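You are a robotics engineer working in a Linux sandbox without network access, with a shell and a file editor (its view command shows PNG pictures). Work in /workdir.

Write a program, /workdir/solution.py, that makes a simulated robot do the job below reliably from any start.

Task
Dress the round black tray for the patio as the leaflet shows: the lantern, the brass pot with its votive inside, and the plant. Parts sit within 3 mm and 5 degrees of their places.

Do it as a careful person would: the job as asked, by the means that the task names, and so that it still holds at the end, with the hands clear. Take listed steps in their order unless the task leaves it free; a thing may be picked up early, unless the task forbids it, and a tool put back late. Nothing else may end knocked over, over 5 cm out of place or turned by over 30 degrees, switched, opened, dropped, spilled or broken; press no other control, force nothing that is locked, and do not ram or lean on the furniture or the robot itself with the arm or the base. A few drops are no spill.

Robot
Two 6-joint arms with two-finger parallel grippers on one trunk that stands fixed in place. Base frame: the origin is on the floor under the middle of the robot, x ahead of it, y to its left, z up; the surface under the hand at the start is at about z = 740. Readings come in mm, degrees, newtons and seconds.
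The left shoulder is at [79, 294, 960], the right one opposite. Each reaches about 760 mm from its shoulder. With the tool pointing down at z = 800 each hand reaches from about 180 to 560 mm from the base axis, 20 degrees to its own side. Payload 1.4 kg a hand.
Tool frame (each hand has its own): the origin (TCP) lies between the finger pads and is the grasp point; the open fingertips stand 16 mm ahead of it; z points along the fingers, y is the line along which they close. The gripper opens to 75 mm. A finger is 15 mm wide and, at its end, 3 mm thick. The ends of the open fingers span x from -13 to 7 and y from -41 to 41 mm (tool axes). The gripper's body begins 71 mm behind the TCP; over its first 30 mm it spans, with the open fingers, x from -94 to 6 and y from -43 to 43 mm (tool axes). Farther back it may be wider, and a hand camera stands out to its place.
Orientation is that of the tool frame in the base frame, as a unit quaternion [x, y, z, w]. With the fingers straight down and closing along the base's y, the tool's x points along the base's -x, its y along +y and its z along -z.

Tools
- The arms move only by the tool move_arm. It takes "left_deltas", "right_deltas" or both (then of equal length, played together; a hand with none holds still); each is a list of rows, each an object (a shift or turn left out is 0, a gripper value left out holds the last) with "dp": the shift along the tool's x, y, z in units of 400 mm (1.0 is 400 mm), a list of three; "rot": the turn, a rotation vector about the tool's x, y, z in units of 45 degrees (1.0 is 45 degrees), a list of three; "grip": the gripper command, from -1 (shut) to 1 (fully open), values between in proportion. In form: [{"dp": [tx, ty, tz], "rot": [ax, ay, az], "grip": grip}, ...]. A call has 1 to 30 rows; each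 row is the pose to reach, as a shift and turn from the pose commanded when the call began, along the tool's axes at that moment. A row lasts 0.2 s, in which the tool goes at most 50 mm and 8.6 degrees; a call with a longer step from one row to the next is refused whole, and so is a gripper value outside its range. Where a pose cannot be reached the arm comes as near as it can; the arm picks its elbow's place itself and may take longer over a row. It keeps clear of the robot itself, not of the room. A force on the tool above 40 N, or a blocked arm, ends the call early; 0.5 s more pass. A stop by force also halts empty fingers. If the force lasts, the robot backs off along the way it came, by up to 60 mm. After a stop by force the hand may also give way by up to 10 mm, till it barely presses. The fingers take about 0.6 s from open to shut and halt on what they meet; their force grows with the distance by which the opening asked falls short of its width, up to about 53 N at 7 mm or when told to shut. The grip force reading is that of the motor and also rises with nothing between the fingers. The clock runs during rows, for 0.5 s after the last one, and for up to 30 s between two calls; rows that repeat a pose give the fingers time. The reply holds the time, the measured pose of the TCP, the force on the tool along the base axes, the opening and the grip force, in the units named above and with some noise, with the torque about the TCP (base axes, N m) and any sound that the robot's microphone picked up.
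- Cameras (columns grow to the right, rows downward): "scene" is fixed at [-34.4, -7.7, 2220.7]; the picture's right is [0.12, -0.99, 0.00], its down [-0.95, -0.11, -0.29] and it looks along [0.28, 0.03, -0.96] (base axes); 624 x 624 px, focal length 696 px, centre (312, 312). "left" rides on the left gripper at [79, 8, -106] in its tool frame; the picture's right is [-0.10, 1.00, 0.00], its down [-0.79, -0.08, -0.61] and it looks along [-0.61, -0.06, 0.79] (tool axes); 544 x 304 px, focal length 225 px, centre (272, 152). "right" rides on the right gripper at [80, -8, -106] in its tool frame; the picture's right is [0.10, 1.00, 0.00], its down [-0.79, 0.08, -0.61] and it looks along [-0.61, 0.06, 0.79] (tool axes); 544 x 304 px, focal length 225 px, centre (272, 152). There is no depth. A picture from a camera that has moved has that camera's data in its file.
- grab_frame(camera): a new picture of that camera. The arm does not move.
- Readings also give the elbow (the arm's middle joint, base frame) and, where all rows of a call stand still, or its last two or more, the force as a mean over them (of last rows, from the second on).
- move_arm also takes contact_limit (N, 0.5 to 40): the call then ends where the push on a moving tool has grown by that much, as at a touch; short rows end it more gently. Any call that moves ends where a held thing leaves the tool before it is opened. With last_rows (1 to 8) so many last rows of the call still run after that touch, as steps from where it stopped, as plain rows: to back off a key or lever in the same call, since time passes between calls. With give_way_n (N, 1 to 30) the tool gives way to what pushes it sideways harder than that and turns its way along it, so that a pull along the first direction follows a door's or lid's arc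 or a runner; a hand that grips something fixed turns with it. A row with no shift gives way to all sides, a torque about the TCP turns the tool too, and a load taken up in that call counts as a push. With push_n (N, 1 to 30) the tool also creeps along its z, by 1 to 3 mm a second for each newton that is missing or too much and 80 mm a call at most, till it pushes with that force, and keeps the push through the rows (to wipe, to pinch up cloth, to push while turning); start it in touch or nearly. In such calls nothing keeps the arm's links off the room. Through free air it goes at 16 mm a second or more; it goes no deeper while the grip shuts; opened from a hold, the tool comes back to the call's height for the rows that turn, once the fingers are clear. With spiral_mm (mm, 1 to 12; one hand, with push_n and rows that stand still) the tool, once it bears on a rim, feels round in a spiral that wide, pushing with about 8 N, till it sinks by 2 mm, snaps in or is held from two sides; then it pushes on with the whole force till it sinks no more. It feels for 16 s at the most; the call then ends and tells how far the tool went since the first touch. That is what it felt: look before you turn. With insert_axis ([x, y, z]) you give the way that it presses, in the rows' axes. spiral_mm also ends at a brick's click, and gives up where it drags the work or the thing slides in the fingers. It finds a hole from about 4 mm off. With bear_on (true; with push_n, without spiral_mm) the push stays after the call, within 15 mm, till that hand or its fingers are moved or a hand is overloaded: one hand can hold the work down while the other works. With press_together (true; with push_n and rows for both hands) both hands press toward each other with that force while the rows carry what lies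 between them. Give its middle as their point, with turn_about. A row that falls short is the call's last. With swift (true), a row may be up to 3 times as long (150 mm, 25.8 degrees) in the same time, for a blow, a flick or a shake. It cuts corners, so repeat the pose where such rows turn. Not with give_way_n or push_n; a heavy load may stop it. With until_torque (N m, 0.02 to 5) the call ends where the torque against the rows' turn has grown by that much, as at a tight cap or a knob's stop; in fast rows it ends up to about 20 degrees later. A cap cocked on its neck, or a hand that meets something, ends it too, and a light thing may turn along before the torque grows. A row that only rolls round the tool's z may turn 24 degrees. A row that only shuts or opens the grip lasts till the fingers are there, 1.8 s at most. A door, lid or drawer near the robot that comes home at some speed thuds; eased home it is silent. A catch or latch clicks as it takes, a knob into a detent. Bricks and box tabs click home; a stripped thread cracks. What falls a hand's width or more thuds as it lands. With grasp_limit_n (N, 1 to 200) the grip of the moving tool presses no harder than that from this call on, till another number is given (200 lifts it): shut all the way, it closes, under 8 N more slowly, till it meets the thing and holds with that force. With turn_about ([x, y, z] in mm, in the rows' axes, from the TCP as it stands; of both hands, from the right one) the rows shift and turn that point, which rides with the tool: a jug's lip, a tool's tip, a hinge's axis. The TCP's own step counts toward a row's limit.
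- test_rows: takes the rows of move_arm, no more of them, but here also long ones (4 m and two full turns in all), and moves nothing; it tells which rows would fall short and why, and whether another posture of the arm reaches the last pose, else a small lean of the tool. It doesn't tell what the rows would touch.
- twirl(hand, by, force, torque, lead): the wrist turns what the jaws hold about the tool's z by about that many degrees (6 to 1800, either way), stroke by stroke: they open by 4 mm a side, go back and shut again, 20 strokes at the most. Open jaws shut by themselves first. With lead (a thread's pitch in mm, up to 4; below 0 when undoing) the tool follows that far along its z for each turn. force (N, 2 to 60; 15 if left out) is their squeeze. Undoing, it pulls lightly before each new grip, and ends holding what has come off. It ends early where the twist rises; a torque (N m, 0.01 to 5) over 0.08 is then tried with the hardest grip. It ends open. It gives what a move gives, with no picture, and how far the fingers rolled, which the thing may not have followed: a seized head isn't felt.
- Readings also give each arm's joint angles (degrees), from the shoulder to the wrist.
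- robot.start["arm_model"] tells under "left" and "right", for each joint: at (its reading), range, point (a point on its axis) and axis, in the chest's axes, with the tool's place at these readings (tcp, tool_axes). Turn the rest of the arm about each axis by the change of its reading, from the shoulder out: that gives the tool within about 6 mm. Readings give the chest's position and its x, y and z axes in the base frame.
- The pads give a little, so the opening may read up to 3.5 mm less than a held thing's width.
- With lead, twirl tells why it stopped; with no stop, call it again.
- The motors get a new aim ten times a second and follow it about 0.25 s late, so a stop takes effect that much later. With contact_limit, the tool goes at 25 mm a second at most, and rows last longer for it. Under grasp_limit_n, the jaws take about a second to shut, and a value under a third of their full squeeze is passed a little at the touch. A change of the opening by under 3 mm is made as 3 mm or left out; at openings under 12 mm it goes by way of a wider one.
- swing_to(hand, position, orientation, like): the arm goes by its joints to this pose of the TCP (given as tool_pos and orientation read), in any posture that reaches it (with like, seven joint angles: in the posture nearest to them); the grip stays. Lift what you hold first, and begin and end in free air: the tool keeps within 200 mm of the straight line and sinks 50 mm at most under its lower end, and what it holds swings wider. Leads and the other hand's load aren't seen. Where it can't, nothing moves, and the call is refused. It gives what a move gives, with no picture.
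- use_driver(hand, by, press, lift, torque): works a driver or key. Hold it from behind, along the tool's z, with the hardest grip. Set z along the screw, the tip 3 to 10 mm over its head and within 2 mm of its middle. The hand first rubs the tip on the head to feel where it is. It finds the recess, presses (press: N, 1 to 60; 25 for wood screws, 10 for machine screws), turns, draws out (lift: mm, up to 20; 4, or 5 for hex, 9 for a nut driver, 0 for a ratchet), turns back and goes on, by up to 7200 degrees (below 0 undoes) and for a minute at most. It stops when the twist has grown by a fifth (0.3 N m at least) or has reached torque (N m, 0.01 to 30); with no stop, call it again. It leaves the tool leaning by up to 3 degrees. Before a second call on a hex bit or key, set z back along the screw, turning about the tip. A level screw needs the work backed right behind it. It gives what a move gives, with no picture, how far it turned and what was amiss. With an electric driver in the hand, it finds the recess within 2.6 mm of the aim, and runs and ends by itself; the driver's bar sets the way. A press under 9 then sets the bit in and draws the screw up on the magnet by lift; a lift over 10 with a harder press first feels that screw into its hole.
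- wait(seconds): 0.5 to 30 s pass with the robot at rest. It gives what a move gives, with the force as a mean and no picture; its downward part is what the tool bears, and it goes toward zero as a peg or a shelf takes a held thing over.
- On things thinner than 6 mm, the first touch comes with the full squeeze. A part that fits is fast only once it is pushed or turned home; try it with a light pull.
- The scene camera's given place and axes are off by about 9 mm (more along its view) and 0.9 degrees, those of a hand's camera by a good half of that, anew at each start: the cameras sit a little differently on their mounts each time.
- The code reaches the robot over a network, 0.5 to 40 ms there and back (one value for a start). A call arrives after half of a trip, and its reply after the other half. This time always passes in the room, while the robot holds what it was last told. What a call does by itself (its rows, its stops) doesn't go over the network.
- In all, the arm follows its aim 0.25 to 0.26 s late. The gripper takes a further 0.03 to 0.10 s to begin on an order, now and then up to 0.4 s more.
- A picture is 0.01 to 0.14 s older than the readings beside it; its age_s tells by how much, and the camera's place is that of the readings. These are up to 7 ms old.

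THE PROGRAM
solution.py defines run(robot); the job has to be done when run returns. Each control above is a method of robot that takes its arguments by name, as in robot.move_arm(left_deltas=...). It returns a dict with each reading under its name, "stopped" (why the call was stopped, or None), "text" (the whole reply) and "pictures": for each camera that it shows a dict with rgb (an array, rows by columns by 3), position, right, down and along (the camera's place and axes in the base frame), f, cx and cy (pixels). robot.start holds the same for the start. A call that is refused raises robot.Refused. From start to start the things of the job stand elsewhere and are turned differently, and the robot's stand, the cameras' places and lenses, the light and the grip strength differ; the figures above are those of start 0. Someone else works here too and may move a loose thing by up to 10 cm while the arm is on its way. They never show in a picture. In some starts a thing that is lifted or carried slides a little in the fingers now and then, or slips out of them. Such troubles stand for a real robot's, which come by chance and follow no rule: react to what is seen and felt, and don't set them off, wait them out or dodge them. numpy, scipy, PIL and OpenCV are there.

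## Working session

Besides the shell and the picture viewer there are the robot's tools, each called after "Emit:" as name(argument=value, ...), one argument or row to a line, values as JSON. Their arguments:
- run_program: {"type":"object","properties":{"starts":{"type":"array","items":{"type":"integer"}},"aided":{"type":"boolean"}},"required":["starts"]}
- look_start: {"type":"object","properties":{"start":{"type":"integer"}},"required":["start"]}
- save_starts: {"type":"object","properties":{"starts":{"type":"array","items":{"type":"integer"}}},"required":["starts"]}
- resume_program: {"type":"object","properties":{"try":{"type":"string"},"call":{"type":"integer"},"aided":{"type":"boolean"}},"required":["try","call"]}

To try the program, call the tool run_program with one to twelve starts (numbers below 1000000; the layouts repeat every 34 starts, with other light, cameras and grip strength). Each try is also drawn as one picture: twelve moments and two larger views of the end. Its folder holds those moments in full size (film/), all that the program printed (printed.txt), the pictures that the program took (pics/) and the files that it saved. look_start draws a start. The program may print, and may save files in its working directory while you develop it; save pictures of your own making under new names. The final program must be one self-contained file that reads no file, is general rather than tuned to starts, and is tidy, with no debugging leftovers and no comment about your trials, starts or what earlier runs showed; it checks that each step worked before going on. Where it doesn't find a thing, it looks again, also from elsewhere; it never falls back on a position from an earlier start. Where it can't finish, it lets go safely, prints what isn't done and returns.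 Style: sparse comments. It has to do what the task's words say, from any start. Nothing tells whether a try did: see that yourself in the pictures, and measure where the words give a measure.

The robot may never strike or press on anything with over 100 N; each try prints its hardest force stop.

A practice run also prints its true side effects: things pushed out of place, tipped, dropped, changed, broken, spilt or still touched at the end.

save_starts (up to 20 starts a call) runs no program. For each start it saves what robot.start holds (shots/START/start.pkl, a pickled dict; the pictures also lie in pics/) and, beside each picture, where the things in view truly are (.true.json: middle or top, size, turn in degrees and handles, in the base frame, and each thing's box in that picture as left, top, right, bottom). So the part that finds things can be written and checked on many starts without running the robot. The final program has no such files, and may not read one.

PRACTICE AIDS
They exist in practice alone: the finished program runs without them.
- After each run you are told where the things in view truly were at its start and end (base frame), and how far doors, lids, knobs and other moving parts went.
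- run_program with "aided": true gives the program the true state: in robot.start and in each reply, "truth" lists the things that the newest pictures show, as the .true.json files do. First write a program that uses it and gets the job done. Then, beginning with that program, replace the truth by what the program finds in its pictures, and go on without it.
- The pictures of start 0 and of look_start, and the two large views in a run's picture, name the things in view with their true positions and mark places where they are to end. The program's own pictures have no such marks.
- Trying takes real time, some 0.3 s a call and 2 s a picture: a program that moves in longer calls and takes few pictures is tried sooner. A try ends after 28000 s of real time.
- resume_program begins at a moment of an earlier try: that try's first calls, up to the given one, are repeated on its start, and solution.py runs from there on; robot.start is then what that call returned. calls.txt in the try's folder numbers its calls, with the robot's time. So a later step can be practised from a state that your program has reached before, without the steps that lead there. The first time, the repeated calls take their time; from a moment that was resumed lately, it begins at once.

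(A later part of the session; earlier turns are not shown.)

```bash
cd /workdir && wc -l src/* && diff -rq src tmp/src_047
```

```text
   203 src/a_geom.py
   189 src/b_shapes.py
   250 src/c_arm.py
   244 src/d_vision.py
   388 src/e_scene.py
   190 src/f_plan.py
   443 src/g_hands.py
   129 src/h_sprigs.py
   392 src/i_job.py
  2428 total
```

```bash
cd /workdir && python build.py final && cmp solution.py tmp/solution_047.py; cat src/g_hands.py
```

```text
# ---------------------------------------------------------------- handling

AROUND = spin(Z, np.arange(0, 360, 10) * RAD)


class Hold:
    """A way to hold a thing: tool poses in its frame, each with a cost, to be turned about its axis."""

    def __init__(self, grasps, width, depth, newtons, least=None, spare=26):
        self.grasps, self.width, self.depth, self.newtons = grasps, width, depth, newtons
        self.least, self.opening = least or max(width - 6, 1), min(width + spare, OPEN)


def upright_hold(wall, width, tips, top, newtons, blind=0.):
    """By a wall of this radius, or with 0 across the middle, from the height of the tips up to the top.

    blind: the cost of the flattest grasps, if they leave little of the thing in the camera's view.
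    """
    grasps = []
    for pitch, side in itertools.product(np.array([-35, -25, -15, 0, 8, 16, 24, 32, 40, 48]) * RAD, (1, -1) if wall else (0,)):
        T = spin(Y, np.pi - pitch)
        pad = carry(T, subdivide(FINGER[:7] * [1, 0, 1], 1))
        lift = tips - pad[:, Z].min()
        inside = pad[pad[:, Z] + lift < top, X]
        middle = (inside.min() + inside.max()) / 2 + .37 * (top - tips) * max(pitch, 0) if wall else carry(T, np.array([[-1., 0, 7]]))[0, X]
        grasps.append((shift(-middle, side * wall, lift) @ T, ((pitch - 13 * RAD) / (30 * RAD)) ** 2 + blind * (pitch > 36 * RAD)))
    return Hold(grasps, width, top - tips, newtons)


def slanted(height, slant, deep=6):
    """A grasp across the axis, with the fingers at this angle to it."""
    return shift(z=height) @ spin(Y, np.pi - slant * RAD) @ shift(1, 0, -deep)


def lying_hold(height, width, newtons):
    slants = 42, 48, 54, 62, 75, 90, 110, 126, 135
    return Hold([(slanted(height, side * slant, 7), 0) for slant in slants for side in (1, -1)], width, 30, newtons, spare=22)


HOLDS = {'planter': upright_hold(53.7, 5.2, 80.5, 97, 200), 'pot': upright_hold(50.5, 4, 38, 61.5, 200),
         'sleeve': upright_hold(51.1, 5.8, 124, 149.5, 200, 6), 'lantern base': upright_hold(0, 56.4, 10.5, 27.5, 35),
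         'votive': upright_hold(0, 40, 21, 43.5, 20), 'candle': upright_hold(0, 46, 52, 90, 25),
         'pot lid': upright_hold(0, 16, 29, 44.5, 35), 'lantern lid': upright_hold(0, 22, 27.5, 42.5, 35),
         'sprig': Hold([(slanted(70 + slant / 3, slant), (slant - 48) / 16) for slant in (48, 55, 62, 69, 76)], 37, 34, 8, 27, 27)}
BY_LEAVES = Hold([(slanted(height + 6 * (slant < 50), side * slant), abs(slant - 90) / 40 + abs(height - 100) / 4)
                  for height in (100, 112) for slant in (90, 70, 110, 56, 130, 48, 42, 37, 141) for side in (1, -1)], 37, 34, 8, 27, 27)
BY_STEM = Hold([(slanted(max(height - less, 9), side * slant, 8), 1 + abs(slant - 90) / 40 + less / 15) for less in (0, 18, 37)
                for height, slant in ((32, 90), (42, 108), (22, 72), (46, 122), (14, 55), (46, 134), (12, 45), (46, 145), (10, 36), (46, 157))
                if less < height for side in (1, -1)], 7, 16, 15, 2, 22)
ASKEW = Hold([(slanted(height, side * slant, deep) @ spin(Z, skew * RAD), dislike + abs(skew) / 6)
              for skew in (0, 12, -12, 24, -24, 42, -42) for height, deep, dislike in ((106, 8, 3), (102, 14, 4.5), (110, 15, 8), (118, 8, 15))
              for slant in (36, 42, 48, 55, 64, 78) for side in (1, -1)], 37, 30, 8, 22, 33)
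TURNING = {'sprig': (BY_LEAVES, BY_STEM, ASKEW), 'votive': [lying_hold(24, 40, 20)], 'candle': [lying_hold(50, 46, 25)]}


class Seat:
    """Where a part belongs: on its host, so far down inside a rim, and to be brought in from so high.

    root: the seat on the tray that it stands over.
    """

    def __init__(self, host, offset, depth=0., clear=0., root=None, leeway=1.):
        self.host, self.offset, self.depth, self.hover = host, np.array(offset), depth, max(clear + 14, depth + 32)
        self.root, self.leeway = root or self, leeway + .3 * bool(depth)

    def spot(self):
        return self.host.spot() + (self.host.pose()[:3, :3] @ self.offset if self.host.name == 'planter' else self.offset)

    def target(self):
        """The spot to aim at: within its play, toward where the plan has it."""
        off = (self.root.spot() - self.spot()) * [1, 1, 0]
        return self.spot() + off / max(1.4, norm(off))

    def holds(self, sprig):
        return sprig.T is not None and norm(sprig.spot() - self.spot()) < 6 and sprig.tilt() < 10 * RAD

    def miss(self, thing):
        """How far a thing is beside and above its seat."""
        off = thing.spot() - self.spot()
        dbg('over', thing.name, off, thing.tilt() / RAD)
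        return norm(off[:2]), off[Z]


class Hands(Planner):
    """Picking parts up and setting them down."""

    def __init__(self, robot):
        super().__init__(robot)
        self.seats, self.placed, self.failed_grasps = {}, {}, []

    def vanished(self):
        """The loose parts that have shown not to be where they were."""
        return [part for part in map(self.parts.get, self.seats) if part.missed and not part.holder and part not in self.placed]

    def go(self, arm, goal, opening=None, level=TABLE):
        """While a part may stand anywhere, moves pass above its height."""
        hang = arm.tool()[Z, 3] - arm.held.spot()[Z] if arm.held else 16
        super().go(arm, goal, opening, max([level] + [TABLE + part.shape.height + hang + 20 for part in self.vanished()]))

    def stack(self, seat):
        """The parts that have been placed over the same spot of the tray, from the bottom up."""
        return [thing for thing, its in self.placed.items() if its.root is seat.root]

    def sighted(self, view, thing, least=.5):
        fit = view.fits.get(thing)
        if thing in self.sprigs and (not fit or fit.count < 28):
            return self.leafy(view, thing)
        return bool(fit and fit.likeness > least)

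    @staticmethod
    def backed(tools, way, up=UP):
        """Tool poses drawn back this far, as near to a direction as the plane of the fingers allows."""
        across = tools[..., :3, 1]
        return pose(tools[..., :3, :3], tools[..., :3, 3] + way * unit(up - across * (across @ up)[..., None]))

    @staticmethod
    def way_in(thing):
        """The direction that the fingers come from: along the axis of a thing that is held by its wall."""
        return UP if thing.name in TURNING else thing.pose()[:3, 2]

    def headroom(self, thing):
        """How far a part has to rise to come out of its seat, if it is in there."""
        seat = self.seats.get(thing.name)
        if not (seat and seat.depth and seat.host.T is not None):
            return 0
        off = thing.spot() - seat.spot()
        return np.clip(seat.hover - off[Z], 0, seat.hover) if norm(off[:2]) < 30 else 0

    def stand_cost(self, arm, tools, rise, opening, thing, up=UP, extra=0., limit=None):
        """How awkward it is to come down to each of these tool poses. After setbacks, chance has a say.

        With a limit, only the best pose is sought, and only if it costs less than that.
        """
        q = arm.solve(self.backed(tools, np.array([0, rise / 2, rise])[:, None, None], up))
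        least = np.where(within(q, 2 * RAD).all(0) & (tools[:, Z, Z] < .1), self.strain(q[0]) + .7 * self.strain(q[2]), np.inf)
        least += extra + .7 * min(self.setbacks, 3) * (self.random.random(len(least)) + self.random.random())
        order, cost = np.argsort(least)[:np.isfinite(least).sum()], np.full(len(least), np.inf)
        order = order[(carry(tools[order], hand_dots(opening))[..., Z] - HAND_RADII).min(1) > TABLE]
        for k in np.split(order, range(40, len(order), 40)) if len(order) else ():
            if limit is not None and least[k[0]] + .2 > min(limit, cost.min()):
                break
            room = self.clearance(arm, q[:, k], opening, [thing], TABLE, True).min(0)
            cost[k] = least[k] + np.where(room > 1.5, np.maximum(1 - room / 20, 0) ** 2 * 5, np.inf)
        return cost

    def take_cost(self, arm, thing, hold, grasp, limit=None):
        """How awkward a grasp is from each side, counting also what would hide the thing from the camera, and past failures."""
        tools, rise = thing.pose() @ AROUND @ grasp, max(hold.depth + 25, self.headroom(thing))
        sight = carry(tools, np.outer([.25, .4, .55, .7, .85], arm.lens()[:3, 3]))
        hidden = np.min([shape.distance(carry(inverse(T), sight)) for shape, T in self.bodies([thing])], (0, 2)) < 3
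        failures = sum((norm((tools - T)[:, :3, 3], axis=1) < 25) & (norm((tools - T)[:, :3, :3], axis=(1, 2)) < .45) for T in self.failed_grasps)
        return self.stand_cost(arm, tools, rise, hold.opening, thing, self.way_in(thing), 4. * hidden + 3. * failures, limit)

    def seat_cost(self, arm, thing, seat, grasp):
        hold = HOLDS[thing.name]
        tools = shift(*seat.spot()) @ AROUND @ grasp
        unsteady = 3 * np.nan_to_num(np.maximum(1 - (arm.solve(tools)[:, 2] - STRETCHED) / (35 * RAD), 0)) ** 2
        return tools, self.stand_cost(arm, tools, max(seat.hover, hold.depth + 12), hold.width + 10, thing, extra=unsteady)

    def choose(self, thing, seat, arms):
        """The cost, arm and grasp of the best way to take a thing that also suits its seat, if it has one."""
        hold, options = HOLDS[thing.name], [(np.inf, None, None)]
        for arm, (grasp, dislike) in itertools.product(arms, hold.grasps):
            cost = self.take_cost(arm, thing, hold, grasp) + dislike
            if seat and np.isfinite(cost).any():
                leaving = self.seat_cost(arm, thing, seat, grasp)[1]
                cost += 1.5 * (np.tile(leaving.reshape(4, -1).min(0), 4) if thing is self.planter else leaving.min())
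            options.append((cost.min(), arm, AROUND[cost.argmin()] @ grasp))
        cost, arm, grasp = min(options, key=lambda option: option[0])
        dbg('choose', thing.name, arm and arm.name, cost, 'pitch', arm and np.arccos(-grasp[2, 2]) / RAD)
        return cost, arm, grasp

    def way_out(self, arm):
        """The shift that takes the gripped thing off its place: straight up, unless something hangs over it."""
        if arm.held not in self.sprigs or arm.held.tilt() < 45 * RAD:
            return UP * (45 if arm.held in self.sprigs else max(self.headroom(arm.held), 24))
        ways = np.vstack([[0, 0, 30], circle(75, 8, np.arange(0, 360, 20) * RAD)])
        q = np.nan_to_num([arm.solve(shift(*share * ways.T) @ arm.tool()) for share in (.2, .4, .6, .8, 1)])
        room = np.where(within(q).all(0), self.clearance(arm, q, floor=TABLE - 30), -99)
        return ways[0 if room[-1, 0] > min(8, room[0, 0] + 5) else np.argmax(np.minimum(room, 25).mean(0) + room.min(0))]

    def take(self, arm, thing, hold, grasp):
        """Grips a thing and lifts it, making sure at each stage that it is still there."""
        start, up = thing.pose(), self.way_in(thing)
        socketed = thing in self.sprigs and thing.tilt() < 8 * RAD

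        def goal():
            return (upright(thing.pose()) if socketed else thing.pose()) @ grasp

        def mind_others():
            for other in self.vanished():
                if other is not thing and self.setbacks < 5:
                    raise Trouble(f'the {other.name} is not where it was')

        def confirm(least):
            if not self.sighted(self.look(arm, thing), thing, least - .03 * self.setbacks) or norm(thing.spot() - start[:3, 3]) > 20:
                thing.missed += 1
                raise Trouble(f'the {thing.name} is not where it was')
            mind_others()

        mind_others()
        self.failed_grasps.append(goal())
        self.park(self.other(arm))
        self.go(arm, arm.solve(self.backed(goal(), hold.depth + 25, up)), hold.opening)
        arm.hold = hold
        for way in (hold.depth + 4, 0):
            confirm(.45)
            arm.glide(self.backed(goal(), way, up), 3.)
        thing.shaded = True
        for allowed in (1.5, 2.5, 3.5, 5) if socketed else (4, 5, 6, 7 + self.setbacks):
            confirm(.35)
            dbg('at grasp', gap(arm.tool(), goal()) / sigmas(1, 1))
            if norm(gap(arm.tool(), goal())[:3]) < allowed:
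                break
            arm.glide(goal(), touching=True)
        else:
            raise Trouble(f'the fingers are not around the {thing.name}')
        arm.grip(0, hold.newtons)
        dbg('gripped', thing.name, arm.width)
        tool = arm.tool()
        skew = np.cross(tool[:3, 1], thing.T[:3, 2]) * (tool[:3, 1] @ thing.T[:3, 2]) * (hold is ASKEW or socketed)
        thing.nudge(lever((thing.spot() - tool[:3, 3]) * (not socketed)) @ np.r_[0, 0, 0, skew])
        thing.loosen((2, 2, .7), np.array([1.5, 1.5, 3]) + abs(skew) / RAD / 3, tool[:3, 3])
        for below in self.stack(self.seats[thing.name]) if self.headroom(thing) else ():
            below.loosen((1.5, 1.5, 0))
        self.look(arm, thing)
        if not arm.grips():
            raise Trouble(f'the {thing.name} is not in the fingers')
        thing.hand_to(arm)
        arm.glide(shift(*self.way_out(arm)) @ arm.tool(), 3., touching=True)
        self.check_load(arm, .6, 2)
        self.failed_grasps.pop()
        dbg('lifted', thing.name, arm.width, gap(thing.T, inverse(grasp)) / sigmas(1, 1))

    def check_load(self, arm, mm, degrees, *others, eye=None):
        """Looks how the held thing lies in the fingers now."""
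        thing = arm.held
        thing.loosen((mm, mm, mm + .5), degrees)
        self.look(eye or arm, *others, thing)
        if not arm.grips() or thing.missed > 1:
            raise Trouble(f'the {thing.name} has slipped')
        for other in others:
            if other.missed > 1:
                raise Trouble(f'the {other.name} is not where it was')

    def aim(self, arm, tool, spot):
        """The tool pose near this one in which the held thing stands upright on a spot."""
        R = upright(tool @ arm.held.T)[:3, :3]
        if arm.held is self.planter:
            R = turn([0, 0, -wrap(np.arctan2(R[1, 0], R[0, 0]), np.pi / 2)]) @ R
        return pose(R, spot) @ inverse(arm.held.T)

    def approaches(self, arm, seat):
        """Tool poses for setting the held thing down, the best first."""
        tools, cost = self.seat_cost(arm, arm.held, seat, inverse(arm.held.T))
        cost += .1 * np.nan_to_num(abs(arm.solve(tools) - arm.q)[:, 5])
        if arm.held is self.planter and seat.leeway < 5:
            cost[np.arange(len(cost)) % 9 > 0] = np.inf
        if not np.isfinite(cost).any():
            raise Trouble(f'the {arm.held.name} cannot be brought to its place')
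        return tools[np.argsort(cost)[:np.isfinite(cost).sum()]]

    def second_opinion(self, arm, seat, bearings=(None,)):
        """Has the other hand look at the held part from the side. False if it finds no place to look from."""
        thing, watcher, seen = arm.held, self.other(arm), False
        for bearing in bearings:
            try:
                self.view_from(watcher, thing.spot() + [0, 0, 5], 190 + thing.shape.height / 2, 55,
                               bearing=bearing, row=80, through=[thing, *self.stack(seat)])
            except Trouble:
                continue
            self.check_load(arm, 1.5 * (not seen), 2 * (not seen), seat.host, eye=watcher)
            seat.miss(thing)  # dbg
            seen = True
        return seen

    def lower(self, arm, seat):
        """Brings the held part down on its seat, again and again until it sits right.

        The aim learns from misses: in the air (drift), on the seat's rim (shy) and inside it (lead).
        The other hand watches the foot of the tall sleeve all the way.
        """
        thing, tool, watcher, watched = arm.held, self.approaches(arm, seat)[0], self.other(arm), False
        drift, shy, lead = np.zeros((3, 3))

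        def move(height):
            above = thing.spot()[Z] - seat.spot()[Z]
            touching = min(height, above) < seat.depth + 1.5
            if touching and height > max(above, seat.depth):
                arm.glide(shift(z=height + 3 - above) @ arm.tool(), touching=True)
            spot = seat.target() - drift - (shy if height > 0 else lead)
            arm.glide(self.aim(arm, tool, spot + [0, 0, height]), touching=height < seat.depth + 1.5)
            for other in self.stack(seat) if touching else ():
                other.loosen((.8, .8, 0))
            self.check_load(arm, .2, .5, seat.host)
            if watched:
                self.check_load(arm, 0, 0, seat.host, eye=watcher)
            seat.miss(thing)  # dbg
            off = thing.spot() - seat.target() + shy * (height > 0)
            if height > seat.depth or not seat.depth:
                drift[:2] = np.clip(drift[:2] + .35 * np.clip(off[:2], -2, 2), -2.5, 2.5)
            elif off[Z] > seat.depth - 2.5:
                shy[:2] = np.clip(shy[:2] + .7 * off[:2] / max(norm(off[:2]), 1), -1.3, 1.3)
            elif height < 0:
                lead[:2] = np.clip(lead[:2] + .55 * np.clip(off[:2], -2, 2), -1.6, 1.6)
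            dbg('aim', drift[:2], shy[:2], lead[:2], level=2)
            return norm(off[:2]), off[Z]

        self.go(arm, arm.solve(shift(z=seat.hover) @ tool))
        self.check_load(arm, .3, .7, seat.host)
        for attempt in range(8):
            if seat.depth and attempt in {'pot lid': (0, 2, 4), 'sleeve': ()}.get(thing.name, (1, 3)):
                move(seat.hover)
                self.second_opinion(arm, seat)
                self.park(watcher)
            if attempt == 0 or seat.depth:
                move(seat.depth + 16)
            if thing.name == 'sleeve' and attempt % 2 == 0:
                watched = self.second_opinion(arm, seat, watcher.side * np.roll([165, 85], attempt // 2) * RAD)
            for more in (0, .3, .6, .9) if seat.depth else (1.5, 3):
                if move(seat.depth + 6)[0] < 1 + more:
                    break
            if seat.depth > 12 and move(seat.depth - 6)[1] > seat.depth - 2.5:
                continue
            beside, above = move(-1.5)
            if above > 1.5 and beside < seat.leeway:
                beside, above = move(-3)
            if beside < seat.leeway + .1 * attempt and above < 3 and thing.tilt() < 3 * RAD:
                return
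        raise Trouble(f'the {thing.name} does not go into its place')

    def let_go(self, arm):
        """Opens the fingers and draws them clear."""
        thing, hold = arm.held, arm.hold
        if thing:
            thing.hand_to(None)
        arm.grip(min(hold.width + 13, OPEN) if thing else hold.opening)
        if thing:
            thing.loosen(1.5, 1.5)
        arm.hold = None
        arm.glide(self.backed(arm.tool(), hold.depth + 12, self.way_in(thing) if thing else UP), 4.)

    def sink(self, arm):
        """Lowers the held thing straight down, as far as there is room."""
        tools = shift(z=-np.arange(0, 240, 1.5)) @ arm.tool()
        q = arm.solve(tools)
        free = within(q, -RAD) & (self.clearance(arm, np.nan_to_num(q)) > -1)
        arm.glide(tools[max(free.argmin() - 1, 0)], touching=True)

    def free_spots(self, arm, thing, avoid=None):
        """Places on the table where a part has room to stand, the best first."""
        x, y = grid(np.arange(-60, 260, 40.), arm.side * np.arange(230, 480, 40.))
        spots = self.tray.spot() + np.c_[x, y, 0 * x]
        room = np.min([shape.distance(carry(inverse(T), spots + [0, 0, 10])) for shape, T in self.solids([thing])], 0) - thing.shape.radius
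        worth = np.minimum(room, 70) - .05 * norm(spots - thing.spot(), axis=1)
        if avoid:
            worth += .3 * np.minimum(norm(spots - avoid.spot(), axis=1), 300)
        order = np.argsort(-worth)
        return spots[order[room[order] > 12]]

    def set_aside(self, arm, avoid=None):
        """Stands the held part on a free stretch of the table. False if the arm cannot."""
        for spot in self.free_spots(arm, arm.held, avoid):
            seat = Seat(self.tray, spot - self.tray.spot(), leeway=10)
            if self.seat_cost(arm, arm.held, seat, inverse(arm.held.T))[1].min() < 9 + min(self.setbacks, 3):
                tool = self.approaches(arm, seat)[0]
                self.go(arm, arm.solve(self.aim(arm, tool, spot + [0, 0, 25])))
                self.check_load(arm, .5, 1)
                arm.glide(self.aim(arm, tool, spot - [0, 0, 2]), touching=True)
                thing = arm.held
                self.let_go(arm)
                self.rest(thing, self.tray, seat.spot, 100.)
                self.look(arm, thing)
                return True
        return False

    def beds(self, arm, thing):
        """Free places on the table to lay a thing, those from which it is easily set upright first, and their costs."""
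        x, y, heading = grid(np.arange(-120, 200, 40.), arm.side * np.arange(210, 460, 40.), np.arange(0, 360, 20) * RAD)
        beds = shift(*(self.tray.spot() + np.c_[x, y, 0 * x]).T) @ spin(Z, heading) @ thing.shape.on_side
        skin = carry(beds, thing.shape.skin)
        room = np.min([shape.distance(carry(inverse(T), skin)).min(1) for shape, T in self.solids([thing])], 0)
        beds, room = beds[room > 15], room[room > 15]
        grasp = HOLDS['sprig'].grasps[1][0] if thing in self.sprigs else TURNING.get(thing.name, [HOLDS[thing.name]])[0].grasps[2][0]
        cost = np.minimum(self.stand_cost(arm, beds @ grasp, 60, OPEN, thing), 10) + 3 * np.maximum(1 - room / 50, 0)
        return beds[np.argsort(cost)], np.sort(cost)

    def laying(self, arm, thing, hold, grasp, beds, costs, limit):
        """The cost and tool pose of the best way to lay a thing down with this grasp, or to let it go just over the table."""
        tools = (beds[:, None] @ AROUND[::2] @ grasp).reshape(-1, 4, 4)
        extra = costs.repeat(len(AROUND) // 2) + 4 * tools[:, Z, Y] ** 2
        for lift in 0, 10:
            cost = self.stand_cost(arm, shift(z=lift) @ tools, hold.depth + 20, hold.width + 14, thing, extra=extra + lift / 3, limit=limit)
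            if np.isfinite(cost).any():
                return cost.min(), shift(z=lift) @ tools[cost.argmin()]
        return np.inf, None

    def rearrangement(self, arm, thing):
        """The cost, hold and grasp of the best way to stand a part up, or to lay a thing out better, or at least nearer."""
        beds, costs = self.beds(arm, thing)
        upright = (shift(*self.free_spots(arm, thing)[:24].T)[:, None] @ AROUND[::2]).reshape(-1, 4, 4)
        best = np.inf, None, None
        for hold in TURNING.get(thing.name, [HOLDS[thing.name]]):
            for grasp, dislike in hold.grasps:
                if dislike > best[0]:
                    continue
                taking = self.take_cost(arm, thing, hold, grasp, best[0] - dislike) + dislike
                left = best[0] - taking.min() if np.isfinite(taking).any() else 0
                if left > 0:
                    putting = min(self.laying(arm, thing, hold, grasp, beds[:60], costs[:60], min(left, 12))[0], 12)
                    if thing not in self.sprigs:
                        putting = self.stand_cost(arm, upright @ grasp, 40, hold.opening, thing, limit=8).min(initial=putting + 8)
                    if putting < left:
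                        best = taking.min() + putting, hold, AROUND[taking.argmin()] @ grasp
        return best

    def lay_down(self, arm):
        """Lays the held thing on a free stretch of the table."""
        thing, grasp = arm.held, inverse(arm.held.T)
        grasp = spin(Z, -np.arctan2(-grasp[X, Y], grasp[Y, Y])) @ grasp
        beds, costs = self.beds(arm, thing)
        tool = self.laying(arm, thing, arm.hold, grasp, beds[:400], costs[:400], np.inf)[1]
        if tool is None:
            raise Trouble(f'there is no free place for the {thing.name}')
        swings = arm.hold is BY_STEM  # the leaves may sink, and must not catch on anything
        self.go(arm, arm.solve(shift(z=25) @ tool), level=TABLE + 150 * swings)
        self.check_load(arm, 1, 2)
        self.sink(arm)
        self.let_go(arm)
        thing.loosen((8, 8, 3), (2, 2, 3))
        self.look(arm, thing)

    def put_down(self, arm, avoid=None):
        if self.headroom(arm.held) > 10:
            arm.glide(shift(z=self.headroom(arm.held)) @ arm.tool(), 3., touching=True)
        if arm.held not in self.sprigs and self.set_aside(arm, avoid):
            return
        if arm.held.name not in TURNING:
            raise Trouble(f'there is no free place for the {arm.held.name}')
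        self.lay_down(arm)
```

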